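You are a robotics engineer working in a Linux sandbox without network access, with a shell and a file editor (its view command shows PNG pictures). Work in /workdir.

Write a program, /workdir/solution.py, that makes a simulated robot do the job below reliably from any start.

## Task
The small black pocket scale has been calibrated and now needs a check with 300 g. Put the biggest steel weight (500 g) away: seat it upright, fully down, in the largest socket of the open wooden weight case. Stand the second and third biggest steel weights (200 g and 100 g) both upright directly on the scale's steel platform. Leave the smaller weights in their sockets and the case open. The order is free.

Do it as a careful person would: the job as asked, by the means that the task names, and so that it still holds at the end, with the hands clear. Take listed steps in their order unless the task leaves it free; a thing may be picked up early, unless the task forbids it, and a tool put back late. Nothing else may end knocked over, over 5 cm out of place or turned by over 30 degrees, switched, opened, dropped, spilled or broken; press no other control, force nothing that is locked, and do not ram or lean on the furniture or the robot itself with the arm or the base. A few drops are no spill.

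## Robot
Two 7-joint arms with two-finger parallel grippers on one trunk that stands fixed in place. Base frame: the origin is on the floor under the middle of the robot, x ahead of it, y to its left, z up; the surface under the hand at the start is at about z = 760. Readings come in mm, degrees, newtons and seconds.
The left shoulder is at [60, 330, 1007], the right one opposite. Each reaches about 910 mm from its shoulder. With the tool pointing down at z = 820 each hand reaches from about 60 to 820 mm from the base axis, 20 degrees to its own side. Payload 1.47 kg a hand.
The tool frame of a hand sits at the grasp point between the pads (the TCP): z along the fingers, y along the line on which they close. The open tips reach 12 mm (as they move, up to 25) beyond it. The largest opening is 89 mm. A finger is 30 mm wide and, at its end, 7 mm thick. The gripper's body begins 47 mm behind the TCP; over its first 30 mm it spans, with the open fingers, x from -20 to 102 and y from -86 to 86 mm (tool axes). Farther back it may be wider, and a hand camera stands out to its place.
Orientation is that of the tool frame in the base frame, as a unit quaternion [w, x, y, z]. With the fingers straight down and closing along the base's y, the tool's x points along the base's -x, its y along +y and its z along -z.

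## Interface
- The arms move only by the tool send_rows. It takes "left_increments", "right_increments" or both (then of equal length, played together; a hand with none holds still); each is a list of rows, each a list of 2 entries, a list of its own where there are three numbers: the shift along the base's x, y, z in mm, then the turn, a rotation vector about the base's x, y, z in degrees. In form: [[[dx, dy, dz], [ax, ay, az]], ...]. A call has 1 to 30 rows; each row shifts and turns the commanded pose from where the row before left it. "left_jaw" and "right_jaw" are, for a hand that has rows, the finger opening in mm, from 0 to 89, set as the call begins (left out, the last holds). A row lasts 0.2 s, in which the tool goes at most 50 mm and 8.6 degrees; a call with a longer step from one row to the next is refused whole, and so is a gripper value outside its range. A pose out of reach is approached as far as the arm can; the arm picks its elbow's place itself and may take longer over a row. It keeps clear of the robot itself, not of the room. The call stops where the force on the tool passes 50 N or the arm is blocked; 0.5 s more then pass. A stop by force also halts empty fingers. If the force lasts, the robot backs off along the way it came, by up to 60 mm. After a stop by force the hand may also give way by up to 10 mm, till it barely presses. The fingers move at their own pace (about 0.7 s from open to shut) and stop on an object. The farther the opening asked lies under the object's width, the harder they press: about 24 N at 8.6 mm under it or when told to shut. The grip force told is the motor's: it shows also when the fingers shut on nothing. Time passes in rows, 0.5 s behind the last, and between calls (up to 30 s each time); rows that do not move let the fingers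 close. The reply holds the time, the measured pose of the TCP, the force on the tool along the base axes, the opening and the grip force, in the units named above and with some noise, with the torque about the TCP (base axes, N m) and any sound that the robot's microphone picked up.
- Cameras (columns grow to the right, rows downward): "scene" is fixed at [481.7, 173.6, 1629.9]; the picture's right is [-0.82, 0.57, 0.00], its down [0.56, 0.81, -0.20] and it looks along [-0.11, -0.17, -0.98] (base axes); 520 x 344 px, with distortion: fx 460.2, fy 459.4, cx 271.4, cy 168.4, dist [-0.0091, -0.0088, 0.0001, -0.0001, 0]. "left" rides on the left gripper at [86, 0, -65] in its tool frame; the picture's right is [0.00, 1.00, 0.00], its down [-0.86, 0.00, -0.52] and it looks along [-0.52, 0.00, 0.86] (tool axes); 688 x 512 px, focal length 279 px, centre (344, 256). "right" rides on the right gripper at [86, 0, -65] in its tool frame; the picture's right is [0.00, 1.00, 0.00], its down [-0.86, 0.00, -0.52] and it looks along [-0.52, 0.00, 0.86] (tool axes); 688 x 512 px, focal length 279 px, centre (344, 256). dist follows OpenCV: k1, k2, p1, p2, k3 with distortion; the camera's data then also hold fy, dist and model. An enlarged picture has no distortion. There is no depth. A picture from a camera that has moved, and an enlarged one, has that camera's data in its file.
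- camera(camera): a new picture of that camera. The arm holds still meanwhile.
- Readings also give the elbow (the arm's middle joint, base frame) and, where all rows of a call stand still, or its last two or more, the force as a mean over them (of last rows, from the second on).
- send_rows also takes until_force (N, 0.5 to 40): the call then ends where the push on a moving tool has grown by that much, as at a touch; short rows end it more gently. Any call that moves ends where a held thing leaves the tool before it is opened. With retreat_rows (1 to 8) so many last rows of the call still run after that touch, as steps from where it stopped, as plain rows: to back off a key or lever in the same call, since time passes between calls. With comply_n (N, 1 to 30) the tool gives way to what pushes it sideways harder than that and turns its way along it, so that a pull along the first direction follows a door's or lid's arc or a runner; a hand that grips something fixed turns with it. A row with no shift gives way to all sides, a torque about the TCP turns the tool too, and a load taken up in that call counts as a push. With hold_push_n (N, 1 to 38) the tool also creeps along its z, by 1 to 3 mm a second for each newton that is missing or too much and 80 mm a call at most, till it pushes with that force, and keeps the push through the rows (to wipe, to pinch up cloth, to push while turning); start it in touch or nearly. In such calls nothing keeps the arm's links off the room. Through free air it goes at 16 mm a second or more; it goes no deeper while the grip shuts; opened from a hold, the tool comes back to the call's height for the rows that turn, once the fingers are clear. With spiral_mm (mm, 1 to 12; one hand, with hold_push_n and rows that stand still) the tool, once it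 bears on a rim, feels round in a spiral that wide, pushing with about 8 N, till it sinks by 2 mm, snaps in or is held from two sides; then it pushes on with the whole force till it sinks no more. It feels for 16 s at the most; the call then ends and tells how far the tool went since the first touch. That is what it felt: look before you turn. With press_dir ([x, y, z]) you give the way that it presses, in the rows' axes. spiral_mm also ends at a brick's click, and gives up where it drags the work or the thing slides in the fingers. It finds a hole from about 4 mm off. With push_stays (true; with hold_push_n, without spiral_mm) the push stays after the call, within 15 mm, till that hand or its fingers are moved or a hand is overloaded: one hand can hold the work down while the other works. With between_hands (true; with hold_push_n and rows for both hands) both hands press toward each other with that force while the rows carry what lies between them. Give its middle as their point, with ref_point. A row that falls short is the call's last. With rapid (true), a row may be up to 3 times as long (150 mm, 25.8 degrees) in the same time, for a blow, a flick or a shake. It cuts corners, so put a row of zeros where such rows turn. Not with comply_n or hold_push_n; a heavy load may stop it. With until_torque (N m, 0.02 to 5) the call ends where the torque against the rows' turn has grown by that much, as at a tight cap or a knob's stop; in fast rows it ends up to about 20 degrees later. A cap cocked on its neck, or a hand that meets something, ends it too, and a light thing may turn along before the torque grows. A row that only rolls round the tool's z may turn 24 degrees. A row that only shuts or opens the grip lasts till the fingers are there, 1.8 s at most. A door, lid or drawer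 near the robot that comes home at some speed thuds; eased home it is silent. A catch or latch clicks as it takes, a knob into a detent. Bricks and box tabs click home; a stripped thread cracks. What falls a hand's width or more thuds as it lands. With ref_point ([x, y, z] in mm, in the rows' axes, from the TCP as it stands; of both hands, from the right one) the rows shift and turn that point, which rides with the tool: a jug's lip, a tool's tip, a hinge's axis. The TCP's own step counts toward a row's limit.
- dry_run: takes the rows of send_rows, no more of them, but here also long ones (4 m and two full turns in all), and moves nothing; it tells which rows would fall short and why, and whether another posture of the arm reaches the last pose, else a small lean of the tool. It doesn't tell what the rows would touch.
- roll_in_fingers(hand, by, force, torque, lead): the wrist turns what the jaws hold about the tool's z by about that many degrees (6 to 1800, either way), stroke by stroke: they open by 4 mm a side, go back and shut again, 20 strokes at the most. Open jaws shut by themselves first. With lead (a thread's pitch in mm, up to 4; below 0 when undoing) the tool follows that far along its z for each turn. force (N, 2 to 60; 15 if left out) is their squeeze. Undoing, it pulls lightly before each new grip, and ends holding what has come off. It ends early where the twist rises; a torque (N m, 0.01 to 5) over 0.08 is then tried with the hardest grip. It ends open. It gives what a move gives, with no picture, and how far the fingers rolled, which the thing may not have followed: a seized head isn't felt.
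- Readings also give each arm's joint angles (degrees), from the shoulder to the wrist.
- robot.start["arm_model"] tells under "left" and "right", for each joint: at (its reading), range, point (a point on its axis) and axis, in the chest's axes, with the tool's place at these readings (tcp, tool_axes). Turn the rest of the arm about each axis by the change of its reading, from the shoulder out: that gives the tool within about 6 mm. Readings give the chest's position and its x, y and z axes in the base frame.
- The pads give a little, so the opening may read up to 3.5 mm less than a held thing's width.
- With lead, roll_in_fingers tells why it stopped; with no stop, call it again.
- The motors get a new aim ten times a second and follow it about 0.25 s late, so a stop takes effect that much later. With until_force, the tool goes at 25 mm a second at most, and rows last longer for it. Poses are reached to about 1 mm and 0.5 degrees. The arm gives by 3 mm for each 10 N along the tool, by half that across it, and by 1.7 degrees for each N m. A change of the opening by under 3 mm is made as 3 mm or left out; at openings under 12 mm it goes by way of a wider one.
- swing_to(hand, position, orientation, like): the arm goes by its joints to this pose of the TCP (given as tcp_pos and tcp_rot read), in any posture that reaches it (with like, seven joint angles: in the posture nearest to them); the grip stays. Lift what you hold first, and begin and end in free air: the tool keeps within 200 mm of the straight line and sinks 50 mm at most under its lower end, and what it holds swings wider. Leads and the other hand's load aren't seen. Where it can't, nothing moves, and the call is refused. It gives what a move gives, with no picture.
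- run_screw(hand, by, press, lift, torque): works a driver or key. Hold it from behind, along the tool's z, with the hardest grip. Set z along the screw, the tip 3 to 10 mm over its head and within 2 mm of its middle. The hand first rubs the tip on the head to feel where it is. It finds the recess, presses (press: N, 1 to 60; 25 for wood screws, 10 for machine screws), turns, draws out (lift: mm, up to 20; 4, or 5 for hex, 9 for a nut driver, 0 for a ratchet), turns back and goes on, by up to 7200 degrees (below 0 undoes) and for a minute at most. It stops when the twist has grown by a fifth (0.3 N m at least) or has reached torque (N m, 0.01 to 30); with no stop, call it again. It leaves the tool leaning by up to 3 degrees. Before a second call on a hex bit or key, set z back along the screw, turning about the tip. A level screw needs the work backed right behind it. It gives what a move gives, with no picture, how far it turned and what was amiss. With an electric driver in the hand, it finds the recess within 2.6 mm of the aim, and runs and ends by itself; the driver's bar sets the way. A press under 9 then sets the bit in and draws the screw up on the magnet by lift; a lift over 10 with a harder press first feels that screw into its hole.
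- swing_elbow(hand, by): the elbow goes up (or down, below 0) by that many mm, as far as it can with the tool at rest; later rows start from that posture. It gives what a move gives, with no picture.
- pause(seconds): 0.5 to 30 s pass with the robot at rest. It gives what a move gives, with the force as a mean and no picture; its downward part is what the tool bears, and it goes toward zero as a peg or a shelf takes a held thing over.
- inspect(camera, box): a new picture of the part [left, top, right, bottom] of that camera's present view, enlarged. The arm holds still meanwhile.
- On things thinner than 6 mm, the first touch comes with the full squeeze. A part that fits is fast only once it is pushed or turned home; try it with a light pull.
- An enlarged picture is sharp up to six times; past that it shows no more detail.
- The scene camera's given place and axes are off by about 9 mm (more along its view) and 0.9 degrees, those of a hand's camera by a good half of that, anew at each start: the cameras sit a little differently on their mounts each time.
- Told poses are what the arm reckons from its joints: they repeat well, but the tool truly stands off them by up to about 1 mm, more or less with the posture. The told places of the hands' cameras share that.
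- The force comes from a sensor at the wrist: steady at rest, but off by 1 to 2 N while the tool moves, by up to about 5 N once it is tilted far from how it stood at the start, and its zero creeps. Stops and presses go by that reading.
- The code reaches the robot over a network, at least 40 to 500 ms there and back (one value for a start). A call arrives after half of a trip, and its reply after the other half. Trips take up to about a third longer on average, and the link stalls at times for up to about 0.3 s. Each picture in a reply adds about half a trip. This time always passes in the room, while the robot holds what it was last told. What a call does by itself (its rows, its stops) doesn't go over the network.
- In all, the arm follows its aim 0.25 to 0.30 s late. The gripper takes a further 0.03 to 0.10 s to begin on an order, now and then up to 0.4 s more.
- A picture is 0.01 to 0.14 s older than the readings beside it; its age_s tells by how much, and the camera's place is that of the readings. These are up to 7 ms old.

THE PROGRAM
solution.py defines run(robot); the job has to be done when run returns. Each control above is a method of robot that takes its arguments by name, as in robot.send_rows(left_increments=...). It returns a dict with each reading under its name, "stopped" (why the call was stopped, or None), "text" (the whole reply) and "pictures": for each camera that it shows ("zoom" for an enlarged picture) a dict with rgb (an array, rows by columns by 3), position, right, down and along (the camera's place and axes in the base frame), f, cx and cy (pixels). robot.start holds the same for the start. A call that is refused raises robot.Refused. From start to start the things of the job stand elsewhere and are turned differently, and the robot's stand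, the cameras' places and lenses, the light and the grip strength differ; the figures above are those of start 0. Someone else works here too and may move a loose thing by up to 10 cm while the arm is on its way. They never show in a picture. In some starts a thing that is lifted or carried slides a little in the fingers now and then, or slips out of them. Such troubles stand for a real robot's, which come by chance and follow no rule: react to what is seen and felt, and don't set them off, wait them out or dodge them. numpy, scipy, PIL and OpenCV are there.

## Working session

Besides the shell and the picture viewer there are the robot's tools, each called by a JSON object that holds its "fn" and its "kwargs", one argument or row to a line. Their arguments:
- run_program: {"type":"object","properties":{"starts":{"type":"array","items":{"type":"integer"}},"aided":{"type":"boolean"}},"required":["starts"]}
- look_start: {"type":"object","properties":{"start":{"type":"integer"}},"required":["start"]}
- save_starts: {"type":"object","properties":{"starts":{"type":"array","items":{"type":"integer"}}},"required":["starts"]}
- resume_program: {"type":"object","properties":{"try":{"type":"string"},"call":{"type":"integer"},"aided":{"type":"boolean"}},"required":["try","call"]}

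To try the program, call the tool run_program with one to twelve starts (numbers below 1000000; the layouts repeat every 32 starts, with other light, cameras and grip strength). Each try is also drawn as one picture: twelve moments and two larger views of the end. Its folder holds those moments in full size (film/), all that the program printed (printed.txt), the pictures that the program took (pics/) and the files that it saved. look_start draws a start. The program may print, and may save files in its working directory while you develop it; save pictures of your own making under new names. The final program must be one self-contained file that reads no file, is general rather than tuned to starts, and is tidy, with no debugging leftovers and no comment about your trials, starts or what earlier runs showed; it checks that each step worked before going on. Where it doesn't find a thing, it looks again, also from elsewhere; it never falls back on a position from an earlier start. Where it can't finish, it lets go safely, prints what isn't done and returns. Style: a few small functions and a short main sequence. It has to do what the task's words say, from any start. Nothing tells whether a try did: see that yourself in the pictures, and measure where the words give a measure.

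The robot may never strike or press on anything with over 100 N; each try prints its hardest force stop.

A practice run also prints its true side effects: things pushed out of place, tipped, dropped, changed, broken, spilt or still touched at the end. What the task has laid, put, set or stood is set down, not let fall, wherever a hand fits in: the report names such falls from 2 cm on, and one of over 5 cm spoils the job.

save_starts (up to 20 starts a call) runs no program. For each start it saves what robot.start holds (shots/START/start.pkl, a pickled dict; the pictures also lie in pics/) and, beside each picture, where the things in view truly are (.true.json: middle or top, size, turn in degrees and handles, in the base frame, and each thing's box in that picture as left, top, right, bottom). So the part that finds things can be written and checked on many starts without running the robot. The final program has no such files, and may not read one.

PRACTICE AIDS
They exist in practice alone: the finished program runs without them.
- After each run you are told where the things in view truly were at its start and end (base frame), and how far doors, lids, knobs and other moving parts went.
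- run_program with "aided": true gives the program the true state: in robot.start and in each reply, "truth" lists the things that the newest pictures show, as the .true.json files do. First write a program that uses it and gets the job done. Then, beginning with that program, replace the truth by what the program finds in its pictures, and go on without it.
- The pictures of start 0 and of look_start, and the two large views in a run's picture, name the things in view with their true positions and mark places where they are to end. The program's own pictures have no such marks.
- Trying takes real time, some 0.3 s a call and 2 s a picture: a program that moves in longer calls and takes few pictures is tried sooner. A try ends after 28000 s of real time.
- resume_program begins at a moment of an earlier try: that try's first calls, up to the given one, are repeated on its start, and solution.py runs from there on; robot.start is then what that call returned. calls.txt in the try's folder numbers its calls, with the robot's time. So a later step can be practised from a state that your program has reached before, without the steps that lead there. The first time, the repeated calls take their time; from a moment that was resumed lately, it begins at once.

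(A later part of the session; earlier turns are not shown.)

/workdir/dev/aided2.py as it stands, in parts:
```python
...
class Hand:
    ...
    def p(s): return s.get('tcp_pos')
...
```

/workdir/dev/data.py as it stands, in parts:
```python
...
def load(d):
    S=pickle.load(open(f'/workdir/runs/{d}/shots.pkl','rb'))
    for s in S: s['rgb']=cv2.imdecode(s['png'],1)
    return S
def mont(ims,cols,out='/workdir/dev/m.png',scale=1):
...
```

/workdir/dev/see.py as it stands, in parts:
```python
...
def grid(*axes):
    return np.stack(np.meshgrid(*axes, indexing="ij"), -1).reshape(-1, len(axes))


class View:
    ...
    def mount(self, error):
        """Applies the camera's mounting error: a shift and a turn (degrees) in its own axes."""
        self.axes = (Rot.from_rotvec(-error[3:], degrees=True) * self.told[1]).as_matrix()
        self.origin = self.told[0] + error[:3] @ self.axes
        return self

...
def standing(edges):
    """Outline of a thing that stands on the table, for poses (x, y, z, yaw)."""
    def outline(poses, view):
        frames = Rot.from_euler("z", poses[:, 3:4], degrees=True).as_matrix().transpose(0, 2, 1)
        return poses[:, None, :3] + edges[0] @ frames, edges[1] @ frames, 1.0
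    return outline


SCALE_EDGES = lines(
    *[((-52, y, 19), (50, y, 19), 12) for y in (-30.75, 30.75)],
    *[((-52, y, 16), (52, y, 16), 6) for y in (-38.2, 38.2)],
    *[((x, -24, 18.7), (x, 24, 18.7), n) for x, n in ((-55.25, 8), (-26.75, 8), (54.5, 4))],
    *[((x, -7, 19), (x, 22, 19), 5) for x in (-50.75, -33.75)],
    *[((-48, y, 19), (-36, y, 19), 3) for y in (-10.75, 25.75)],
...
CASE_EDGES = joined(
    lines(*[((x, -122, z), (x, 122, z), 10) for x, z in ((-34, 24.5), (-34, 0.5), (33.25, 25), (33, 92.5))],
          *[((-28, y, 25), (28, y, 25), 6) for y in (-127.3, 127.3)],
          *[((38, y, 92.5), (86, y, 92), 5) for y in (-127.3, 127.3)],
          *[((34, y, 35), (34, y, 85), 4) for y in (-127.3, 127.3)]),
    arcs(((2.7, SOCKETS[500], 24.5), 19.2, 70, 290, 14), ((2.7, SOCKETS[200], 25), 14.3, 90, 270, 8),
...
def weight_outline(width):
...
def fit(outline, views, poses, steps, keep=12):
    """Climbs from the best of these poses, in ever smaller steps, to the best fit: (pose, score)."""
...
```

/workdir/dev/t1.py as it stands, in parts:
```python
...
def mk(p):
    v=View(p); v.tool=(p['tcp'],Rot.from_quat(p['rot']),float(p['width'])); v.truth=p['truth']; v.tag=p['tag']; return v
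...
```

```bash
cd /workdir; cat dev/aided2.py; cat dev/data.py; cat dev/t1.py; ls runs
```

```text
import numpy as np, pickle, cv2
from scipy.spatial.transform import Rotation as Rot
LOG=open('log.txt','w'); SHOTS=[]
def log(*a): print(*a,file=LOG,flush=True)
DOWN=Rot.from_quat([0,1,0,0])
def attitude(pitch,yaw=0,roll=0): return Rot.from_euler('z',yaw,degrees=True)*Rot.from_euler('x',roll,degrees=True)*Rot.from_euler('y',-pitch,degrees=True)*DOWN
def stretch(side,p,R):
    z=R.as_matrix()[:,2]; w=p-247*z-np.array([60,330 if side=='left' else -330,1007]); a=w@z
    return np.hypot(np.linalg.norm(w-a*z)-76,a)
class Hand:
    def __init__(s,robot,side,r): s.robot,s.side,s.r=robot,side,r
    def get(s,k): return np.array(s.r[s.side+'_'+k])
    @property
    def p(s): return s.get('tcp_pos')
    @property
    def R(s): return Rot.from_quat(np.roll(s.get('tcp_rot'),-1))
    def rows(s,rows,jaw=None,tag='',**kw):
        kw[s.side+'_increments']=rows
        if jaw is not None: kw[s.side+'_jaw']=jaw
        s.r=r=s.robot.send_rows(**kw)
        log(f"{r['clock']:6.1f} {tag:8s}",r['stopped'] and r['stopped'][:90],s.p,'F',s.get('wrist_force'),'T',s.get('wrist_torque'),'w',s.get('grip_width'),s.get('finger_force'),'j7',s.get('joint angles')[6],[(k,v) for k,v in r.items() if not k.startswith(('left','right','chest','truth','text','pictures','clock','stopped'))])
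        return r
    def go(s,p,R,jaw=None,step=35,tag='',**kw):
        d=np.array(p)-s.p; a=np.degrees((R*s.R.inv()).as_rotvec())
        n=int(max(np.linalg.norm(d)/step,np.linalg.norm(a)/7))+1
        r=s.rows([[list(d/n),list(a/n)]]*n,jaw,tag,**kw)
        if np.linalg.norm(s.p-p)>3 and not r['stopped']: log('SHORT',p)
        return r
    def still(s,jaw=None,n=3,tag='still',**kw): return s.rows([[[0,0,0],[0,0,0]]]*n,jaw,tag,**kw)
def run(robot):
    try: job(robot)
    finally: pickle.dump(SHOTS,open('shots.pkl','wb'))
def job(robot):
    T={}
    def upd(r):
        for t in r['truth']:
            c=t.get('centre',t.get('top')); n=t['name']
            if n in T and n!='twenty gram weight' and 'key' not in n and (np.abs(np.array(c)-T[n]['c']).max()>1.5 or abs(t.get('tilt',0)-T[n].get('tilt',0))>1): log('     moved',n,c,t.get('yaw'),t.get('tilt'))
            t['c']=np.array(c); T[n]=t
    def look(h,tag,cam=None):
        r=robot.camera(camera=cam or h.side); upd(r)
        p=dict(r['pictures'][cam or h.side]); p['png']=cv2.imencode('.png',p.pop('rgb'))[1]
        p.update(tag=tag,side=cam or h.side,tcp=h.p,rot=h.R.as_quat(),width=h.get('grip_width'),truth={k:dict(v) for k,v in T.items()}); SHOTS.append(p)
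    upd(robot.start)
    hands={}
    for sd,y in (('left',230),('right',-230)):
        hands[sd]=h=Hand(robot,sd,robot.start); h.go([400,y,1100],attitude(15),tag='survey'); look(h,'survey')
    look(h,'survey','scene')
    W=T['calibration weight']['c']; H=T['hundred gram weight']['c']
    for pitch in (15,20,25,30):
        R=attitude(pitch)
        st={sd:max(stretch(sd,np.array([q[0]+12,q[1],880]),R) for q in (W,H)) for sd in ('left','right')}
        side=min(st,key=st.get)
        if st[side]<625: break
    log(side,pitch,st)
    other='left' if side=='right' else 'right'; sg=1 if side=='left' else -1
    hands[other].go([300,-sg*450,1100],DOWN,tag='park')
    h=hands[side]
    M=np.array([(W[0]+H[0])/2-60,(W[1]+H[1])/2,760])
    for pt,yw,rl,d in ((15,0,0,300),(0,55*sg,0,260),(0,0,-20*sg,260),(30,25*sg,15*sg,280),(-15,0,0,230),(15,0,0,220)):
        Q=attitude(pt,yw,rl); m=Q.as_matrix()
        ax=m@np.array([-0.3,0,0.95]); p=M-d*ax/abs(ax[2])-m@np.array([86,0,-65])
        h.go(p,Q,tag='calib'); look(h,'calib')
    z=R.as_matrix()[:,2]
    def tcp(xy,tipz):
        return np.array([xy[0],xy[1],tipz+10/np.cos(np.radians(pitch))])-15*z
    for name,D,jaw,foot,grip,goal,off,zgoal in [('calibration weight',38,54,781,36,'five hundred gram socket',0,766),('two hundred gram weight',28,30,766,41,'pocket scale platform',18,781),('hundred gram weight',22,27,768,29.5,'pocket scale platform',-19,781)]:
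        h.go(tcp(T[name]['c']-[30,0,0],900),R,jaw=70,tag='over'); look(h,'over%d'%D)
        h.go(tcp(T[name]['c'],T[name]['foot_top_z'][1]+25),R,jaw=jaw,tag='near'); look(h,'near%d'%D)
        h.go(tcp(T[name]['c'],T[name]['foot_top_z'][1]+8),R,tag='near',step=5); look(h,'close%d'%D)
        h.go(tcp(T[name]['c'],foot+grip),R,step=3,tag='down',until_force=5); upd(h.r)
        h.still(jaw=0,tag='grip'); look(h,'grip%d'%D)
        h.go(h.p+[0,0,(825 if D==38 else 840)-foot],R,step=12,tag='lift'); h.still(); look(h,'lift%d'%D)
        g=T[goal]['c']+[off,0,0]
        if T[name]['foot_top_z'][0]<800: log('LOST'); look(h,'lost','scene'); return
        h.go(tcp(g,(825 if D==38 else 840)+grip),R,step=25,tag='carry'); h.still(); look(h,'carry%d'%D)
        if T[name]['foot_top_z'][0]<800: log('LOST'); look(h,'lost','scene'); return
        g=T[goal]['c']+[off,0,0]
        h.go(h.p+np.r_[(g-T[name]['c'])[:2],795-T[name]['foot_top_z'][0]],R,step=10,tag='lower'); h.still(); look(h,'lower%d'%D)
        h.go(h.p+np.r_[(g-T[name]['c'])[:2],zgoal-4-T[name]['foot_top_z'][0]],R,step=2,tag='set',until_force=D**3/11000+3); h.still(); upd(h.r)
        h.still(jaw=float(h.get('grip_width'))+5,tag='open'); upd(h.r)
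        h.go(h.p+[0,0,70],R,step=12,tag='up'); look(h,'up%d'%D)
    h.go(tcp(g-[30,0,0],910),R,jaw=89,tag='end'); look(h,'end')
    for n in ('calibration weight','two hundred gram weight','hundred gram weight'): log(n,T[n]['c'],T[n]['tilt'])
import pickle,cv2,numpy as np,glob
def load(d):
    S=pickle.load(open(f'/workdir/runs/{d}/shots.pkl','rb'))
    for s in S: s['rgb']=cv2.imdecode(s['png'],1)
    return S
def mont(ims,cols,out='/workdir/dev/m.png',scale=1):
    ims=[cv2.resize(i,None,fx=scale,fy=scale,interpolation=cv2.INTER_AREA if scale<1 else cv2.INTER_CUBIC) for i in ims]
    w=max(i.shape[1] for i in ims);h=max(i.shape[0] for i in ims)
    W=np.zeros((h*((len(ims)+cols-1)//cols),w*cols,3),np.uint8)
    for k,i in enumerate(ims):
        if i.ndim==2: i=np.dstack([i]*3)
        W[(k//cols)*h:(k//cols)*h+i.shape[0],(k%cols)*w:(k%cols)*w+i.shape[1]]=i
    cv2.imwrite(out,W[...,::-1])
from data import *
from see import *
import time
np.set_printoptions(precision=2,suppress=True,linewidth=170)
F=pickle.load(open('fix2.pkl','rb'))
def mk(p):
    v=View(p); v.tool=(p['tcp'],Rot.from_quat(p['rot']),float(p['width'])); v.truth=p['truth']; v.tag=p['tag']; return v
if __name__=='__main__':
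  out={}
  for s in F:
    S=load(f'008_start{s}'); C=[p for p in S if p['tag']=='calib']; side=C[0]['side']
    V=[mk(p) for p in [p for p in S if p['tag']=='survey' and p['side']==side]+[C[0],C[5]]]
    t=time.time(); e,z,sc,n=calibrate(V,760); out[s]=e,z
    print(s,e,round(z,2),round(sc,2),n,'diff',e-F[s][:6],round(time.time()-t,1))
  pickle.dump(out,open('fix3.pkl','wb'))
003_start0
004_start0
005_start0
006_start0
007_start0
008_start1
008_start15
008_start16
008_start2
008_start23
008_start29
008_start3
008_start30
008_start5
008_start7
009_start0
```

```bash
cd /workdir/dev; cat > m1.py <<'E'
from data import *
S=load('008_start2')
print([ (p['tag'],p['side']) for p in S])
sel=[p for p in S if p['tag'] in ('survey','over38','near38','lower38','near28','lower22','end') and p['side']!='scene']
mont([p['rgb'] for p in sel][:9],3,scale=0.75)
for k,v in S[0]['truth'].items(): print(k,{a:b for a,b in v.items() if a not in('c','name')})
E
python m1.py
```

```text
[('survey', 'left'), ('survey', 'right'), ('survey', 'scene'), ('calib', 'right'), ('calib', 'right'), ('calib', 'right'), ('calib', 'right'), ('calib', 'right'), ('calib', 'right'), ('over38', 'right'), ('near38', 'right'), ('close38', 'right'), ('grip38', 'right'), ('lift38', 'right'), ('carry38', 'right'), ('lower38', 'right'), ('up38', 'right'), ('over28', 'right'), ('near28', 'right'), ('close28', 'right'), ('grip28', 'right'), ('lift28', 'right'), ('carry28', 'right'), ('lower28', 'right'), ('up28', 'right'), ('over22', 'right'), ('near22', 'right'), ('close22', 'right'), ('grip22', 'right'), ('lift22', 'right'), ('carry22', 'right'), ('lower22', 'right'), ('up22', 'right'), ('end', 'right')]
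calibration weight {'centre': [684.0, 58.0, 814.0], 'size': [38.0, 38.0, 66.0], 'yaw': -90.0, 'tilt': 0, 'foot_top_z': [781.0, 847.0]}
five hundred gram socket {'top': [673.0, -113.0, 766.0], 'size': [40.0, 40.0], 'yaw': -90.0}
two hundred gram weight {'centre': [673.0, -160.0, 790.0], 'size': [28.0, 28.0, 49.0], 'yaw': -109.0, 'tilt': 0, 'foot_top_z': [766.0, 815.0]}
pocket scale platform {'top': [684.0, 58.0, 781.0], 'size': [55.0, 78.0], 'yaw': -90.0}
hundred gram weight {'centre': [673.0, -200.0, 788.0], 'size': [22.0, 22.0, 39.0], 'yaw': -98.0, 'tilt': 0, 'foot_top_z': [768.0, 807.0]}
case hook {'centre': [631.0, -195.0, 775.0], 'handles': [[267.0, 381.0, 1439.0]], 'moves': 'turns', 'axis': [-1.0, 0.0, 0.0], 'pivot': [633.0, -211.0, 774.0], 'now': 70.0, 'shut_open': [0.0, 70.0]}
fifty gram weight {'centre': [673.0, -234.0, 787.0], 'size': [18.0, 18.0, 31.0], 'yaw': -87.0, 'tilt': 0, 'foot_top_z': [772.0, 803.0]}
```

View /workdir/dev/m.png

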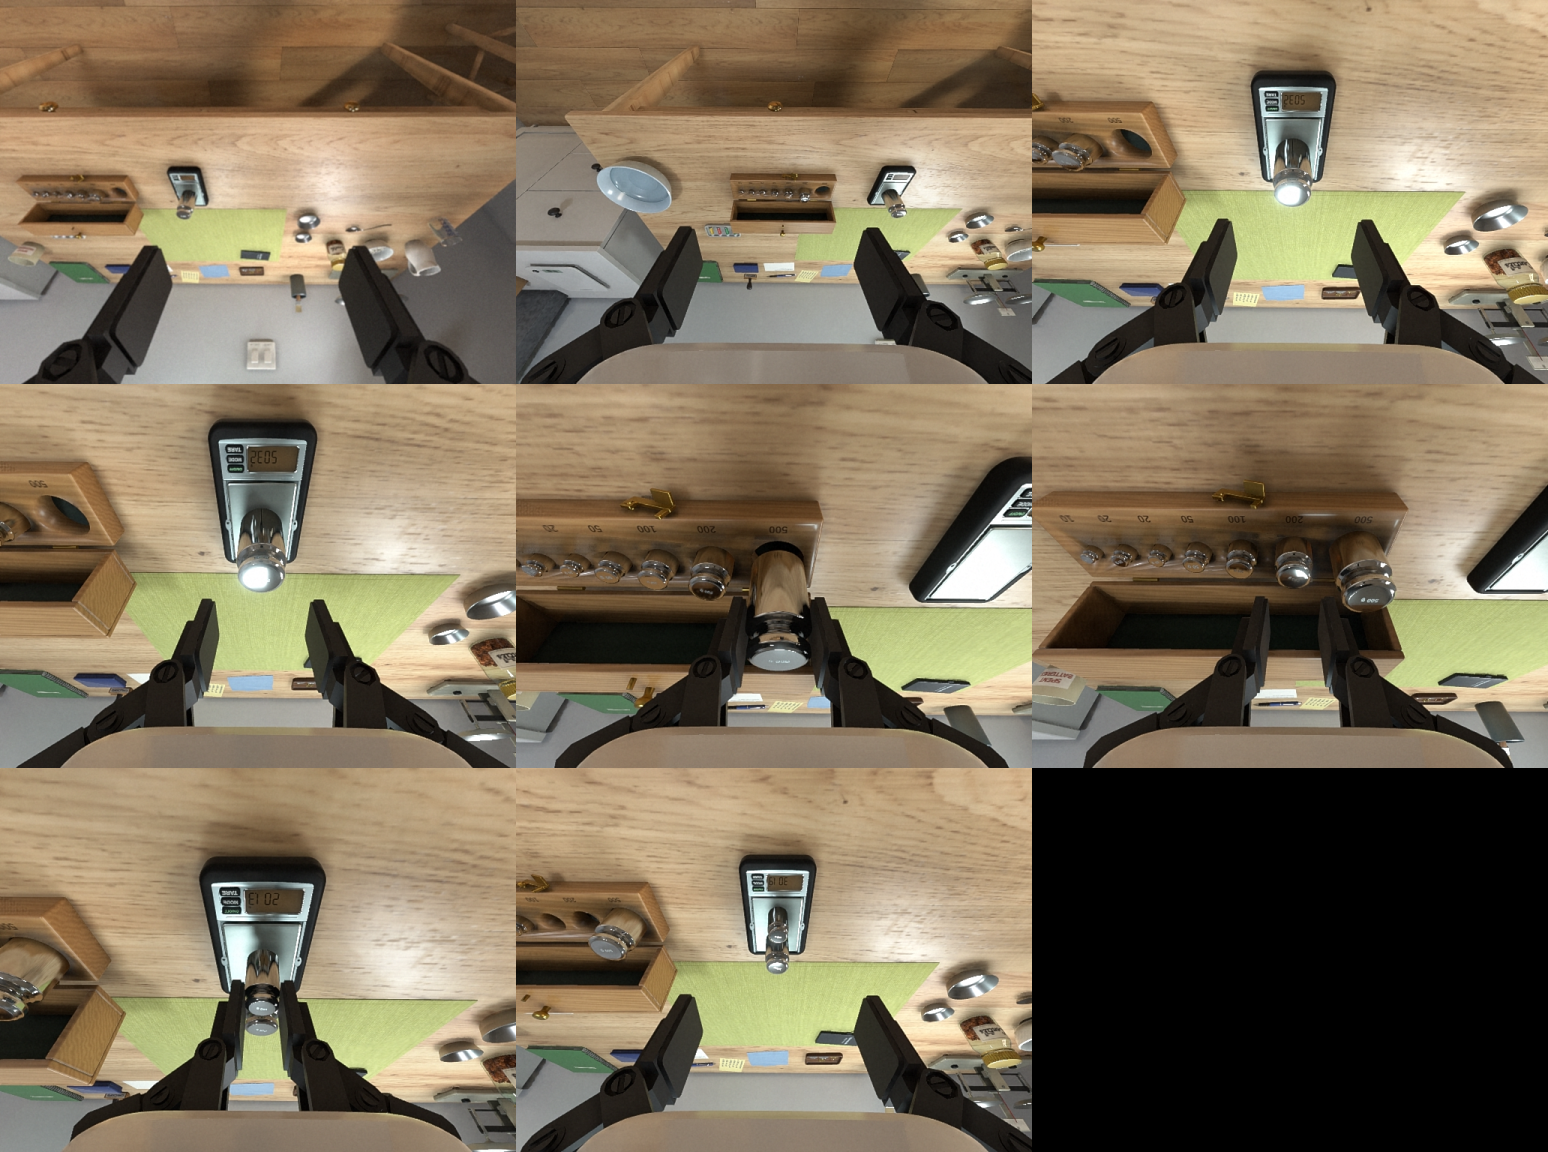

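```bash
cd /workdir/dev; cat > t2.py <<'E'
from t1 import *
F3=pickle.load(open('fix3.pkl','rb'))
scale,case=standing(SCALE_EDGES),standing(CASE_EDGES)
for s in F3:
    S=load(f'008_start{s}'); C=[p for p in S if p['tag']=='calib']; side=C[0]['side']
    V=[mk(p) for p in S if p['tag']=='survey' and p['side']!='scene']
    T=V[1].truth
    ts=T['pocket scale platform']['c']-[14,0,21]; tc=T['five hundred gram socket']['c']-[2.7,99.2,6]
    G=grid(np.arange(300,780,8.),np.arange(-450,500,8.),[760],np.arange(-180,180,10.))
    for name,o,t in (('scale',scale,ts),('case',case,tc)):
        res=[]
        for v in V:
            t0=time.time(); p,sc=fit(o,[v],G,(8,8,0,8),keep=40); res.append((p-np.r_[t,0],round(sc,2),round(time.time()-t0,1)))
        print(s,name,*res)
E
python t2.py
```

```text
1 scale (array([6.87, 2.25, 0.  , 0.3 ]), np.float64(0.83), 1.0) (array([-13.39,  -7.74,   0.  ,  -0.11]), np.float64(0.92), 1.0)
1 case (array([ 5.25,  2.72,  0.  , -0.05]), np.float64(0.75), 1.2) (array([-11.65,  -2.22,   0.  ,   0.12]), np.float64(0.68), 1.2)
2 scale (array([0.07, 1.01, 0.  , 0.35]), np.float64(0.87), 0.9) (array([-4.5 , -1.63,  0.  , -1.15]), np.float64(1.02), 0.9)
2 case (array([-0.44,  1.76,  0.  ,  0.41]), np.float64(0.74), 1.2) (array([-7.74,  1.72,  0.  , -1.23]), np.float64(0.75), 1.2)
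3 scale (array([-8.3 , -3.22,  0.  ,  1.17]), np.float64(1.15), 0.9) (array([-6.42,  0.  ,  0.  , -0.06]), np.float64(1.11), 0.9)
3 case (array([ 1.8 , -6.83,  0.  ,  1.22]), np.float64(0.41), 1.2) (array([-5.7 , -1.47,  0.  , -0.08]), np.float64(0.64), 1.2)
5 scale (array([8.55, 8.7 , 0.  , 0.9 ]), np.float64(1.01), 0.9) (array([ 1.05,  3.09,  0.  , -0.41]), np.float64(1.18), 0.9)
5 case (array([ 8.66, 12.96,  0.  ,  0.2 ]), np.float64(0.68), 1.1) (array([ 0.68,  5.32,  0.  , -0.05]), np.float64(0.85), 1.2)
7 scale (array([2.46, 8.28, 0.  , 0.12]), np.float64(1.24), 0.9) (array([ 143.5 , -313.66,    0.  ,   89.14]), np.float64(0.54), 0.9)
7 case (array([2.63, 8.5 , 0.  , 0.24]), np.float64(0.83), 1.2) (array([  1.22, -18.08,   0.  ,  -0.31]), np.float64(0.68), 1.2)
15 scale (array([-5.69,  3.16,  0.  ,  0.02]), np.float64(1.27), 0.9) (array([ 11.85, -16.75,   0.  ,  -0.29]), np.float64(0.71), 0.9)
15 case (array([-6.3 ,  2.64,  0.  , -0.23]), np.float64(0.44), 1.2) (array([ 12.1 , -12.73,   0.  ,   1.1 ]), np.float64(0.55), 1.2)
16 scale (array([-4.58,  4.88,  0.  ,  0.61]), np.float64(1.15), 0.9) (array([ 4.27,  3.59,  0.  , -0.25]), np.float64(0.93), 0.9)
16 case (array([-4.61,  7.76,  0.  ,  0.6 ]), np.float64(0.91), 1.2) (array([ 3.76,  0.8 ,  0.  , -0.21]), np.float64(0.99), 1.2)
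29 scale (array([ 6.52, -2.3 ,  0.  , -0.72]), np.float64(1.13), 0.9) (array([   0.48, -218.54,    0.  ,  -89.9 ]), np.float64(0.59), 0.9)
29 case (array([ 5.82, -3.78,  0.  , -0.2 ]), np.float64(0.83), 1.1) (array([ -6.93, -24.1 ,   0.  ,   0.11]), np.float64(0.67), 1.1)
30 scale (array([-0.81, -1.15,  0.  ,  0.56]), np.float64(1.27), 0.9) (array([  4.81, -11.78,   0.  ,  -0.62]), np.float64(1.17), 0.9)
30 case (array([1.36, 1.87, 0.  , 0.77]), np.float64(0.82), 1.2) (array([ 4.47, -9.5 ,  0.  , -0.32]), np.float64(0.79), 1.1)
```

```bash
cd /workdir/dev; cat > t3.py <<'E'
from t1 import *
F3=pickle.load(open('fix3.pkl','rb'))
scale,case=standing(SCALE_EDGES),standing(CASE_EDGES)
rng=np.random.default_rng(0)
for s in F3:
    S=load(f'008_start{s}'); e,z=F3[s]; V={p['tag']:mk(p).mount(e) for p in S if p['side']!='scene'}
    T=V['over38'].truth
    ts=T['pocket scale platform']['c']-[14,0,21]; tc=T['five hundred gram socket']['c']-[2.7,99.2,6]
    print(s,'z',round(z,1))
    for name,o,t,sets in (('scale',scale,ts,(['over38'],['near38'],['over38','near38'],['carry28'],['end'])),('case',case,tc,(['over38'],['carry38'],['lower38'],['over28'],['near28'],['over28','near28']))):
        for tags in sets:
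            if any(k not in V for k in tags): continue
            vs=[V[k] for k in tags]
            G=grid(t[0]+np.arange(-110,111,6.)+1.3,t[1]+np.arange(-110,111,6.)-2.1,[z],np.arange(-180,180,8.)+1)
            t0=time.time(); p,sc=fit(o,vs,G,(5,5,0,5),keep=30); t0=time.time()-t0
            q,sq=fit(o,vs,p,(1.5,1.5,1.5,1))
            print('  ',name,tags,p-np.r_[t,0],round(sc,2),'| zfree',q-np.r_[t,0],round(sq,2),round(t0,1))
E
python t3.py
```

```text
1 z 758.3
   scale ['over38'] [-1.21  0.83 -1.69  0.08] 1.31 | zfree [-1.42  0.78 -1.29 -0.03] 1.32 0.3
   scale ['near38'] [-1.06  0.57 -1.69 -0.05] 1.26 | zfree [-1.06  0.54 -1.69 -0.05] 1.26 0.4
   scale ['over38', 'near38'] [-1.14  0.71 -1.69 -0.01] 1.27 | zfree [-1.28  0.71 -1.29  0.05] 1.28 0.4
   scale ['carry28'] [-1.02  0.61 -1.69 -0.06] 1.35 | zfree [-0.99  0.58 -1.72 -0.04] 1.35 0.4
   scale ['end'] [-1.38  0.68 -1.69 -0.01] 1.39 | zfree [-1.38  0.68 -1.75 -0.01] 1.39 0.3
   case ['over38'] [-1.11 -0.24 -1.69  0.36] 0.46 | zfree [-0.45 -0.99 -2.67  0.28] 0.47 0.4
   case ['carry38'] [-1.58  0.89 -1.69 -0.13] 0.62 | zfree [-1.07  0.64 -2.55 -0.13] 0.66 0.5
   case ['lower38'] [-1.17  0.9  -1.69 -0.14] 0.46 | zfree [-0.93  0.87 -2.11 -0.15] 0.46 0.5
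   case ['over28'] [-1.8   1.81 -1.69  0.25] 0.59 | zfree [-1.25  1.56 -2.58  0.27] 0.61 0.4
   case ['near28'] [-1.64  0.48 -1.69  0.92] 0.41 | zfree [-0.48  0.91 -3.22 -0.05] 0.44 0.4
   case ['over28', 'near28'] [-1.84  1.73 -1.69  0.5 ] 0.49 | zfree [-0.83  1.04 -2.89 -0.02] 0.51 0.6
2 z 760.0
   scale ['over38'] [0.13 0.73 0.04 0.25] 1.46 | zfree [0.13 0.73 0.01 0.27] 1.46 0.3
   scale ['near38'] [-0.01  0.64  0.04  0.11] 1.41 | zfree [ 0.04  0.67 -0.25  0.07] 1.41 0.3
   scale ['over38', 'near38'] [0.03 0.66 0.04 0.1 ] 1.43 | zfree [0.03 0.66 0.04 0.1 ] 1.43 0.4
   scale ['carry28'] [0.39 0.69 0.04 0.08] 1.52 | zfree [ 0.39  0.69 -0.    0.08] 1.52 0.3
   scale ['end'] [0.26 0.79 0.04 0.24] 1.5 | zfree [0.26 0.79 0.04 0.24] 1.5 0.3
   case ['over38'] [ 0.11 -0.1   0.04  0.06] 0.52 | zfree [ 0.42 -0.48 -0.43  0.  ] 0.52 0.3
   case ['carry38'] [-0.15  0.88  0.04  0.08] 0.75 | zfree [ 0.    0.78 -0.2   0.1 ] 0.76 0.4
   case ['lower38'] [-0.03  0.69  0.04  0.06] 0.54 | zfree [ 0.14  0.65 -0.28  0.06] 0.54 0.5
   case ['over28'] [0.14 0.69 0.04 0.37] 0.64 | zfree [ 0.67  0.78 -0.58  0.58] 0.65 0.4
   case ['near28'] [-2.87  0.66  0.04 -1.2 ] 0.44 | zfree [-0.05  0.27 -1.21 -0.06] 0.54 0.5
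   case ['over28', 'near28'] [-0.39 -0.02  0.04 -0.06] 0.51 | zfree [ 0.13  0.06 -0.75 -0.05] 0.53 0.7
3 z 758.2
   scale ['over38'] [ 1.92  0.6  -1.84  0.37] 1.34 | zfree [ 1.36  0.52 -0.63  0.29] 1.39 0.3
   scale ['near38'] [ 1.68  0.25 -1.84  0.04] 1.27 | zfree [ 1.    0.18 -0.66  0.11] 1.36 0.4
   scale ['over38', 'near38'] [ 1.7   0.32 -1.84  0.11] 1.27 | zfree [ 1.34  0.29 -0.56  0.15] 1.34 0.5
   scale ['carry28'] [ 1.62  0.1  -1.84  0.3 ] 1.17 | zfree [ 1.45  0.07 -0.75  0.25] 1.3 0.4
   scale ['end'] [ 2.3   0.3  -1.84  0.12] 1.34 | zfree [1.13 0.3  0.71 0.24] 1.47 0.3
   case ['over38'] [ 2.23 -1.81 -1.84 -0.14] 0.46 | zfree [ 2.17 -1.67 -1.65 -0.1 ] 0.46 0.4
   case ['carry38'] [ 1.83 -0.01 -1.84  0.41] 0.69 | zfree [ 1.69  0.02 -1.7   0.4 ] 0.7 0.5
   case ['lower38'] [ 1.22 -0.27 -1.84 -0.18] 0.46 | zfree [ 2.01  0.06 -2.47 -0.01] 0.5 0.5
   case ['over28'] [ 2.92  0.53 -1.84  0.39] 0.59 | zfree [ 1.32 -0.18  0.11  0.13] 0.67 0.4
   case ['near28'] [ 1.51  0.05 -1.84  0.1 ] 0.49 | zfree [ 1.97  0.23 -2.25  0.29] 0.51 0.5
   case ['over28', 'near28'] [ 2.    0.1  -1.84  0.5 ] 0.47 | zfree [ 1.14 -0.39 -0.25  0.22] 0.5 0.7
5 z 758.9
   scale ['over38'] [-0.27  0.9  -1.07 -0.46] 1.44 | zfree [-0.3   0.9  -1.   -0.44] 1.45 0.3
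   scale ['near38'] [-0.13  1.16 -1.07 -0.25] 1.4 | zfree [-0.25  1.16 -0.65 -0.23] 1.41 0.4
   scale ['over38', 'near38'] [-0.25  1.07 -1.07 -0.36] 1.41 | zfree [-0.4   1.07 -0.71 -0.37] 1.41 0.5
   scale ['carry28'] [-0.74  0.94 -1.07 -0.41] 1.53 | zfree [-0.84  0.88 -0.12 -0.43] 1.56 0.4
   scale ['end'] [ 0.1   0.75 -1.07 -0.44] 1.52 | zfree [-0.37  0.72 -0.34 -0.43] 1.53 0.3
   case ['over38'] [-1.5  -0.41 -1.07 -0.12] 0.57 | zfree [-1.28 -0.89 -1.51 -0.16] 0.57 0.3
   case ['carry38'] [-0.67  0.58 -1.07 -0.21] 0.73 | zfree [-0.67  0.58 -1.07 -0.21] 0.73 0.5
   case ['lower38'] [-0.7   1.26 -1.07 -0.28] 0.54 | zfree [-0.7   1.26 -1.08 -0.26] 0.54 0.5
   case ['over28'] [-0.34 -0.06 -1.07 -0.11] 0.68 | zfree [-0.92 -0.3  -0.39 -0.16] 0.7 0.5
   case ['near28'] [-0.53  0.24 -1.07 -0.43] 0.57 | zfree [ 0.65  1.33 -2.46 -0.16] 0.61 0.5
   case ['over28', 'near28'] [-0.35  0.32 -1.07 -0.23] 0.6 | zfree [-0.67  0.07 -0.69 -0.26] 0.61 0.7
7 z 758.0
   scale ['over38'] [-0.19  0.39 -2.05  0.42] 1.43 | zfree [-0.6   0.23 -0.74  0.41] 1.48 0.3
   scale ['near38'] [ 0.08  0.4  -2.05  0.47] 1.25 | zfree [-0.29  0.29 -0.73  0.29] 1.34 0.4
   scale ['over38', 'near38'] [ 0.    0.4  -2.05  0.44] 1.33 | zfree [-0.52  0.27 -0.65  0.38] 1.39 0.4
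   scale ['carry28'] [-0.14 -0.02 -2.05  0.4 ] 1.35 | zfree [-0.36 -0.12 -0.84  0.4 ] 1.41 0.4
   scale ['end'] [ 0.24  0.55 -2.05  0.28] 1.57 | zfree [-0.02  0.54 -1.62  0.26] 1.58 0.3
   case ['over38'] [ 2.02 -1.24 -2.05  0.37] 0.51 | zfree [ 1.56 -0.86 -1.53  0.35] 0.52 0.3
   case ['carry38'] [ 0.69 -0.02 -2.05  0.49] 0.73 | zfree [ 0.69 -0.02 -2.05  0.49] 0.73 0.5
   case ['lower38'] [ 0.98 -0.15 -2.05  0.34] 0.53 | zfree [ 1.6   0.1  -2.85  0.38] 0.56 0.5
   case ['over28'] [-0.23 -0.43 -2.05  0.27] 0.7 | zfree [-0.59 -0.21 -1.53  0.27] 0.72 0.4
   case ['near28'] [ 0.08 -0.54 -2.05  0.34] 0.5 | zfree [ 0.88  0.66 -3.37  0.73] 0.53 0.5
   case ['over28', 'near28'] [-0.11 -0.47 -2.05  0.26] 0.59 | zfree [-0.11 -0.47 -2.05  0.26] 0.59 0.7
15 z 759.3
   scale ['over38'] [ 0.16 -0.15 -0.72 -0.17] 1.34 | zfree [ 0.12 -0.18 -0.64 -0.14] 1.35 0.3
   scale ['near38'] [ 0.24 -0.33 -0.72 -0.19] 1.18 | zfree [-0.31 -0.33  0.58 -0.15] 1.25 0.4
   scale ['over38', 'near38'] [ 0.18 -0.24 -0.72 -0.12] 1.26 | zfree [-0.32 -0.27  0.52 -0.1 ] 1.3 0.5
   case ['over38'] [ 0.51 -2.27 -0.72  0.33] 0.47 | zfree [ 0.51 -2.27 -0.72  0.36] 0.47 0.4
   case ['carry38'] [-0.4  -0.15 -0.72 -0.09] 0.72 | zfree [-0.44 -0.12 -0.61 -0.08] 0.72 0.5
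16 z 760.1
   scale ['over38'] [0.32 0.69 0.1  0.04] 1.47 | zfree [0.32 0.69 0.1  0.02] 1.47 0.4
   scale ['near38'] [ 0.18  0.8   0.1  -0.03] 1.34 | zfree [ 0.18  0.8   0.15 -0.06] 1.34 0.4
   scale ['over38', 'near38'] [ 0.19  0.73  0.1  -0.03] 1.4 | zfree [ 0.19  0.76  0.1  -0.03] 1.4 0.4
   scale ['carry28'] [ 0.78  0.9   0.1  -0.05] 1.16 | zfree [ 0.88  0.88 -0.2  -0.07] 1.17 0.4
   scale ['end'] [ 0.09  0.88  0.1  -0.03] 1.55 | zfree [-0.02  0.88  0.29 -0.06] 1.55 0.3
   case ['over38'] [-0.96 -0.49  0.1  -0.22] 0.49 | zfree [-0.35 -1.82 -1.27 -0.38] 0.52 0.3
   case ['carry38'] [-1.12  0.71  0.1  -0.22] 0.75 | zfree [ 0.17  0.39 -1.5   0.02] 0.78 0.5
   case ['lower38'] [-0.81  0.47  0.1  -0.22] 0.53 | zfree [-0.98  0.47  0.33 -0.22] 0.54 0.5
   case ['over28'] [-0.35  0.25  0.1  -0.25] 0.72 | zfree [ 0.24 -0.26 -0.63 -0.22] 0.75 0.4
   case ['near28'] [-0.41  0.83  0.1  -0.03] 0.49 | zfree [ 1.14  0.58 -2.21 -0.44] 0.55 0.5
   case ['over28', 'near28'] [-0.41  0.88  0.1  -0.02] 0.59 | zfree [ 0.25 -0.23 -0.7  -0.22] 0.63 0.7
29 z 759.1
   scale ['over38'] [ 0.85 -0.68 -0.92 -0.02] 1.38 | zfree [ 0.47 -0.68  0.04 -0.11] 1.41 0.3
   scale ['near38'] [ 0.86 -0.8  -0.92 -0.02] 1.25 | zfree [ 0.57 -0.8   0.26 -0.03] 1.3 0.3
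   scale ['over38', 'near38'] [ 0.86 -0.77 -0.92 -0.08] 1.31 | zfree [ 0.51 -0.76  0.13 -0.04] 1.34 0.4
   scale ['carry28'] [ 0.68 -0.8  -0.92 -0.06] 1.39 | zfree [ 0.5  -0.83 -0.16  0.03] 1.41 0.3
   scale ['end'] [ 1.25 -0.6  -0.92  0.02] 1.54 | zfree [ 0.96 -0.61 -0.45  0.04] 1.55 0.3
   case ['over38'] [ 0.85 -2.21 -0.92 -0.11] 0.49 | zfree [ 0.85 -2.21 -0.92 -0.11] 0.49 0.3
   case ['carry38'] [ 0.52 -0.7  -0.92 -0.09] 0.72 | zfree [ 0.16 -0.78 -0.42 -0.09] 0.73 0.4
   case ['lower38'] [ 1.02 -1.19 -0.92 -0.01] 0.51 | zfree [ 1.5  -1.33 -1.62 -0.02] 0.52 0.4
   case ['over28'] [ 0.82 -1.55 -0.92 -0.1 ] 0.72 | zfree [ 0.93 -1.58 -1.01 -0.03] 0.73 0.4
   case ['near28'] [ 0.42 -1.94 -0.92 -0.02] 0.55 | zfree [ 0.33 -1.95 -0.77 -0.04] 0.55 0.4
   case ['over28', 'near28'] [ 0.5  -1.81 -0.92 -0.04] 0.62 | zfree [ 0.36 -1.81 -0.58 -0.04] 0.62 0.6
30 z 759.4
   scale ['over38'] [ 0.56 -0.28 -0.58  0.05] 1.45 | zfree [ 0.55 -0.28 -0.51  0.06] 1.45 0.3
   scale ['near38'] [ 0.13 -0.03 -0.58 -0.07] 1.38 | zfree [ 0.13 -0.   -0.58 -0.07] 1.38 0.4
   scale ['over38', 'near38'] [ 0.23 -0.12 -0.58 -0.06] 1.37 | zfree [ 0.18 -0.12 -0.36 -0.04] 1.37 0.4
   case ['over38'] [ 0.1  -1.57 -0.58  0.11] 0.55 | zfree [ 0.15 -1.61 -0.58  0.11] 0.55 0.3
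```

```bash
cd /workdir/dev; cat > t4.py <<'E'
from t1 import *
F3=pickle.load(open('fix3.pkl','rb'))
scale,case=standing(SCALE_EDGES),standing(CASE_EDGES)
N={38:'calibration weight',28:'two hundred gram weight',22:'hundred gram weight'}
for s in F3:
    S=load(f'008_start{s}'); e,z=F3[s]; V={p['tag']:mk(p).mount(e) for p in S if p['side']!='scene'}
    T=V['over38'].truth
    ts=T['pocket scale platform']['c']-[14,0,21]
    q,sq=fit(scale,[V['over38'],V['near38']],np.r_[ts,0],(2,2,2,1)); off=q[:3]-ts
    print(s,'off',off)
    for D in N:
        o=weight_outline(D)
        for tags in (['over'],['near'],['close'],['over','near'],['grip'],['lift'],['lower'],['up']):
            tags=[t+str(D) for t in tags]
            if any(k not in V for k in tags): continue
            vs=[V[k] for k in tags]; t=vs[0].truth[N[D]]; c=t['c']+off
            c[2]=t['foot_top_z'][0]+0.87*D+off[2]
            G=grid(c[0]+np.arange(-12,13,2.)+0.7,c[1]+np.arange(-12,13,2.)-0.6,[c[2]],[0],[0])
            t0=time.time(); p,sc=fit(o,vs,G,(1.5,1.5,0,0,0)); 
            G=grid(c[0]+np.arange(-8,9,2.)+0.7,c[1]+np.arange(-8,9,2.)-0.6,c[2]+np.arange(-12,13,2.)+0.5,[0],[0])
            p2,sc2=fit(o,vs,G,(1.5,1.5,1.5,0,0)); 
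            p3,sc3=fit(o,vs,G,(1.5,1.5,1.5,2,2)); t0=time.time()-t0
            print('  ',tags,(p[:3]-c)[:2],round(sc,2),'| z',p2[:3]-c,round(sc2,2),'| lean',p3[:3]-c,p3[3:],round(sc3,2),t['tilt'])
E
python t4.py > t4.txt; head -75 t4.txt
```

```text
1 off [-1.28  0.71 -1.29]
   ['over38'] [0.02 0.24] 0.73 | z [ 0.06  0.21 -0.07] 0.73 | lean [-0.19  0.22  0.32] [-0.46 -0.36] 0.74 0
   ['near38'] [-0.07 -0.18] 0.79 | z [ 0.18 -0.15 -0.4 ] 0.79 | lean [-0.18 -0.16  0.39] [-0.49 -0.36] 0.8 0
   ['close38'] [-0.04 -0.24] 0.91 | z [ 0.22 -0.23 -0.47] 0.92 | lean [ 0.15 -0.21 -0.23] [-0.15 -0.33] 0.93 0
   ['over38', 'near38'] [-0.05  0.  ] 0.75 | z [-0.06 -0.01  0.06] 0.75 | lean [-0.35  0.04  0.63] [-0.5  -0.31] 0.76 0
   ['grip38'] [ 0.43 -0.19] 0.8 | z [ 0.54 -0.2  -0.15] 0.8 | lean [ 0.67 -0.1  -0.28] [ 0.33 -0.49] 0.82 0
   ['lift38'] [ 1.21 -0.54] 0.75 | z [ 0.89 -0.55  0.22] 0.76 | lean [ 0.89 -0.54  0.19] [ 0.2  -0.03] 0.76 0
   ['lower38'] [-0.03 -0.33] 0.76 | z [-0.79 -0.43  0.54] 0.78 | lean [-1.63 -0.53  1.38] [-0.64  0.64] 0.83 0
   ['up38'] [0.18 0.13] 0.59 | z [-0.92  0.09  1.38] 0.59 | lean [0.47 0.15 1.06] [-2.42 -0.49] 0.63 0
   ['over28'] [-1.12 -0.23] 0.62 | z [ 1.87 -0.14 -4.02] 0.63 | lean [ 2.24 -0.03 -2.31] [-4.57 -0.76] 0.69 0
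   ['near28'] [-0.58 -0.59] 0.7 | z [ 1.24 -0.6  -2.04] 0.71 | lean [ 1.58 -0.35 -2.02] [-0.93 -0.76] 0.73 0
   ['close28'] [-0.93 -0.5 ] 0.61 | z [ 2.44 -0.42 -3.14] 0.74 | lean [ 2.34 -0.36 -2.93] [-0.28 -0.43] 0.75 0
   ['over28', 'near28'] [-0.7  -0.41] 0.64 | z [-0.01 -0.36 -0.93] 0.64 | lean [ 1.06 -0.29 -1.01] [-2.23 -0.41] 0.66 0
   ['grip28'] [-0.36  0.06] 0.74 | z [-0.38  0.06  0.02] 0.74 | lean [ 2.01  0.25 -0.67] [-3.36 -0.75] 0.81 0
   ['lift28'] [-0.51  0.39] 0.85 | z [ 0.14  0.39 -0.56] 0.87 | lean [ 0.31  0.42 -0.49] [-0.47 -0.27] 0.88 0
   ['lower28'] [ 0.18 -0.37] 0.84 | z [ 1.21 -0.4  -0.93] 0.88 | lean [ 1.08 -0.29 -0.64] [-0.74 -0.73] 0.93 0
   ['up28'] [-0.48  0.35] 0.78 | z [ 2.06  0.44 -4.35] 0.83 | lean [ 1.72  0.34 -3.52] [-0.6  -0.21] 0.84 0
   ['over22'] [-0.71  0.63] 0.61 | z [-0.46  0.6  -0.34] 0.61 | lean [ 0.94  0.78 -0.37] [-3.78 -0.74] 0.63 0
   ['near22'] [0.16 0.31] 0.68 | z [-1.23  0.31  1.46] 0.7 | lean [-0.95  0.26  1.49] [-0.75  0.15] 0.7 0
   ['close22'] [0.09 0.55] 0.65 | z [-2.42  0.58  2.24] 0.69 | lean [-1.78  0.58  2.11] [-1.31 -0.29] 0.71 0
   ['over22', 'near22'] [0.04 0.48] 0.6 | z [-1.59  0.45  1.79] 0.62 | lean [-1.35  0.47  1.89] [-1.27 -0.17] 0.63 0
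   ['grip22'] [0.79 0.22] 0.74 | z [-0.67  0.27  1.12] 0.78 | lean [-0.58  0.31  1.24] [-1.31 -0.57] 0.81 0
   ['lift22'] [0.95 0.43] 0.71 | z [-0.18  0.45  0.79] 0.74 | lean [-0.53  0.45  1.03] [-0.16  0.06] 0.74 0
   ['lower22'] [-0.26 -0.12] 0.73 | z [-1.05 -0.13  0.6 ] 0.75 | lean [-1.44 -0.16  1.07] [-1.77 -0.95] 0.83 1
   ['up22'] [-0.1   0.67] 0.74 | z [ 0.67  0.64 -1.22] 0.74 | lean [-0.48  0.7   0.93] [-1.28 -0.29] 0.75 0
2 off [0.02 0.69 0.02]
   ['over38'] [-0.05  0.13] 0.82 | z [ 0.26  0.19 -0.39] 0.82 | lean [ 2.95 -0.22 -4.35] [ 0.78 -0.72] 0.84 0
   ['near38'] [-0.2  -0.05] 0.91 | z [-0.35 -0.09  0.19] 0.91 | lean [-0.62 -0.06  0.74] [-0.37 -0.22] 0.92 0
   ['close38'] [0.04 0.01] 1.07 | z [-0.08 -0.03  0.06] 1.07 | lean [-0.22  0.05  0.5 ] [-0.49 -0.24] 1.09 0
   ['over38', 'near38'] [-0.12 -0.05] 0.86 | z [-0.19 -0.06  0.09] 0.86 | lean [-0.67 -0.08  1.01] [-0.68 -0.36] 0.88 0
   ['grip38'] [ 0.69 -0.38] 0.91 | z [ 0.47 -0.4   0.19] 0.92 | lean [ 0.46 -0.37  0.2 ] [-0.1  -0.26] 0.94 0
   ['lift38'] [-0.4  -0.52] 0.82 | z [ 0.45 -0.43 -0.49] 0.86 | lean [ 0.33 -0.38 -0.31] [-0.39 -0.28] 0.89 0
   ['lower38'] [-0.12 -0.04] 0.87 | z [-0.53 -0.11  0.35] 0.9 | lean [-0.88 -0.19  0.65] [-0.62  0.13] 0.93 0
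   ['up38'] [0.19 0.39] 0.62 | z [-0.5   0.42  1.  ] 0.63 | lean [0.54 0.48 1.4 ] [-2.64 -0.39] 0.7 0
   ['over28'] [-0.26 -0.35] 0.59 | z [-2.06 -0.42  2.49] 0.58 | lean [-2.78 -0.57  5.58] [-3.92  0.99] 0.62 0
   ['near28'] [-1.41 -0.12] 0.76 | z [ 0.82 -0.09 -2.67] 0.78 | lean [-0.81 -0.1  -0.21] [-0.99 -0.12] 0.8 0
   ['close28'] [-1.21 -0.54] 0.7 | z [ 1.53 -0.45 -2.33] 0.77 | lean [ 3.49 -0.02 -3.42] [-1.33 -0.8 ] 0.79 0
   ['over28', 'near28'] [-1.26 -0.17] 0.64 | z [ 1.67 -0.16 -3.57] 0.66 | lean [ 1.85 -0.12 -3.93] [ 0.44 -0.19] 0.66 0
   ['grip28'] [-0.82 -0.71] 0.79 | z [-0.77 -0.7  -0.02] 0.79 | lean [ 0.42 -0.56 -0.42] [-1.75 -0.32] 0.83 0
   ['lift28'] [ 0.01 -0.69] 0.91 | z [ 1.02 -0.75 -0.71] 0.92 | lean [ 0.33 -0.73  0.17] [-1.31  0.12] 0.99 1
   ['lower28'] [0.4  0.32] 0.81 | z [ 0.82  0.31 -0.45] 0.82 | lean [0.25 0.29 0.08] [-0.95  0.04] 0.86 1
   ['up28'] [-0.12  0.1 ] 0.83 | z [ 0.02  0.12 -0.19] 0.83 | lean [-0.04  0.08 -0.16] [0.07 0.19] 0.84 0
   ['over22'] [-0.27  0.6 ] 0.64 | z [ 1.69  0.6  -2.74] 0.64 | lean [ 1.5   0.64 -1.19] [-3.38 -0.16] 0.67 0
   ['near22'] [0.16 0.28] 0.67 | z [-0.2   0.25  0.39] 0.67 | lean [ 1.23  0.   -0.63] [-1.88  0.69] 0.71 0
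   ['close22'] [0.12 0.32] 0.7 | z [-2.02  0.24  1.82] 0.76 | lean [-1.51  0.52  1.88] [-1.73 -0.76] 0.81 0
   ['over22', 'near22'] [0.   0.48] 0.63 | z [-0.61  0.48  0.65] 0.63 | lean [0.27 0.35 0.65] [-2.83  0.55] 0.65 0
   ['grip22'] [ 1.03 -0.86] 0.79 | z [-0.03 -0.85  0.75] 0.82 | lean [-0.09 -0.69  1.1 ] [-1.85 -0.54] 0.87 1
   ['lift22'] [-0.09  0.08] 0.78 | z [-0.11  0.09  0.04] 0.78 | lean [-0.58  0.54  0.34] [ 0.35 -1.64] 0.85 1
   ['lower22'] [ 1.04 -0.  ] 0.8 | z [-0.69  0.47  1.12] 0.84 | lean [-0.34  0.22  0.97] [-0.62 -1.31] 0.97 1
   ['up22'] [ 0.81 -0.38] 0.83 | z [-0.84 -0.35  2.04] 0.86 | lean [-0.32 -0.36  1.28] [1.41 0.08] 0.87 0
3 off [ 1.25  0.28 -0.42]
   ['over38'] [-0.44  0.24] 0.89 | z [-0.44  0.22  0.41] 0.89 | lean [-0.62  0.33  0.58] [-0.92 -0.31] 0.92 0
   ['near38'] [-0.34 -0.08] 0.97 | z [-0.72 -0.04  0.49] 0.98 | lean [-1.05 -0.06  0.85] [-1.23 -0.08] 1.01 0
   ['close38'] [-0.38 -0.04] 1.01 | z [-0.53 -0.05  0.19] 1.01 | lean [-0.9  -0.02  0.56] [-1.03 -0.23] 1.09 0
   ['over38', 'near38'] [-0.39  0.07] 0.91 | z [-0.65  0.04  0.4 ] 0.92 | lean [-1.01  0.1   0.89] [-1.19 -0.08] 0.94 0
   ['grip38'] [-0.71  0.  ] 0.82 | z [-0.7   0.   -0.02] 0.82 | lean [-0.64  0.06  0.07] [-0.27 -0.08] 0.82 0
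   ['lift38'] [0.13 0.12] 0.73 | z [-0.51  0.05  0.43] 0.78 | lean [-0.75  0.24  0.72] [-0.63 -0.64] 0.89 1
   ['lower38'] [0.03 0.31] 0.73 | z [-0.44  0.25  0.5 ] 0.79 | lean [-0.79  0.24  0.89] [-0.6  -0.05] 0.81 0
   ['up38'] [-1.07  0.28] 0.75 | z [-1.35  0.27  0.32] 0.76 | lean [-0.34  0.28  0.58] [-2.    0.02] 0.87 0
   ['over28'] [0.15 0.6 ] 0.55 | z [ 1.58  0.58 -1.84] 0.57 | lean [ 3.42  0.72 -2.42] [-3.15 -0.31] 0.59 0
   ['near28'] [-0.9  -0.14] 0.68 | z [-0.46 -0.11 -0.49] 0.68 | lean [-0.   -0.09  0.12] [-2.1  -0.54] 0.75 0
   ['close28'] [-1.27  0.11] 0.67 | z [-0.42  0.21 -0.63] 0.68 | lean [ 1.73  0.56 -1.48] [-2.34 -1.23] 0.77 0
   ['over28', 'near28'] [-0.61 -0.01] 0.52 | z [ 2.8   0.31 -3.99] 0.55 | lean [ 2.57  0.45 -1.31] [-4.53 -1.05] 0.6 0
   ['grip28'] [-0.54 -0.29] 0.84 | z [-1.17 -0.24  0.4 ] 0.85 | lean [ 1.3  -0.21 -0.45] [-2.55 -0.36] 0.88 0
   ['lift28'] [-1.85 -0.68] 0.8 | z [-0.26 -0.68 -1.24] 0.86 | lean [-1.16 -0.58 -0.26] [-1.07 -0.36] 0.93 0
   ['lower28'] [-0.59 -0.3 ] 0.91 | z [-0.83 -0.29  0.24] 0.92 | lean [-0.8  -0.34  0.37] [-0.55  0.25] 0.93 0
   ['up28'] [-0.11 -0.38] 0.95 | z [ 0.46 -0.38 -0.91] 0.96 | lean [ 0.28 -0.41 -0.3 ] [-0.56  0.08] 0.97 0
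   ['over22'] [ 0.31 -0.21] 0.59 | z [ 2.17 -0.22 -2.24] 0.58 | lean [ 1.63 -0.29 -0.09] [-3.77  0.27] 0.61 0
   ['near22'] [-0.26 -0.68] 0.56 | z [-0.81 -0.64  0.59] 0.56 | lean [-1.17 -0.6   1.92] [-2.99  0.09] 0.62 0
   ['close22'] [-0.28 -0.55] 0.67 | z [-1.46 -0.6   0.96] 0.7 | lean [-0.75 -0.69  0.9 ] [-1.74  0.3 ] 0.77 0
   ['over22', 'near22'] [-0.21 -0.19] 0.54 | z [ 0.45 -0.21 -0.73] 0.54 | lean [ 1.68 -0.42 -1.33] [-1.8  0.7] 0.57 0
   ['grip22'] [1.29 0.44] 0.7 | z [-0.34  0.41  1.12] 0.77 | lean [-1.13 -0.07  1.78] [-1.52  1.43] 0.85 2
   ['lift22'] [-1.   -0.12] 0.74 | z [-1.35 -0.14  0.24] 0.74 | lean [ 2.8  -0.48 -1.18] [-3.81  0.87] 0.77 1
   ['lower22'] [-0.84 -0.13] 0.78 | z [-2.34  0.31  1.29] 0.81 | lean [-3.13  0.34  2.02] [-0.92 -0.24] 0.86 0
   ['up22'] [-0.14  0.01] 0.87 | z [-1.44 -0.12  1.95] 0.9 | lean [-2.18 -0.11  3.32] [-0.97 -0.04] 0.93 0
```

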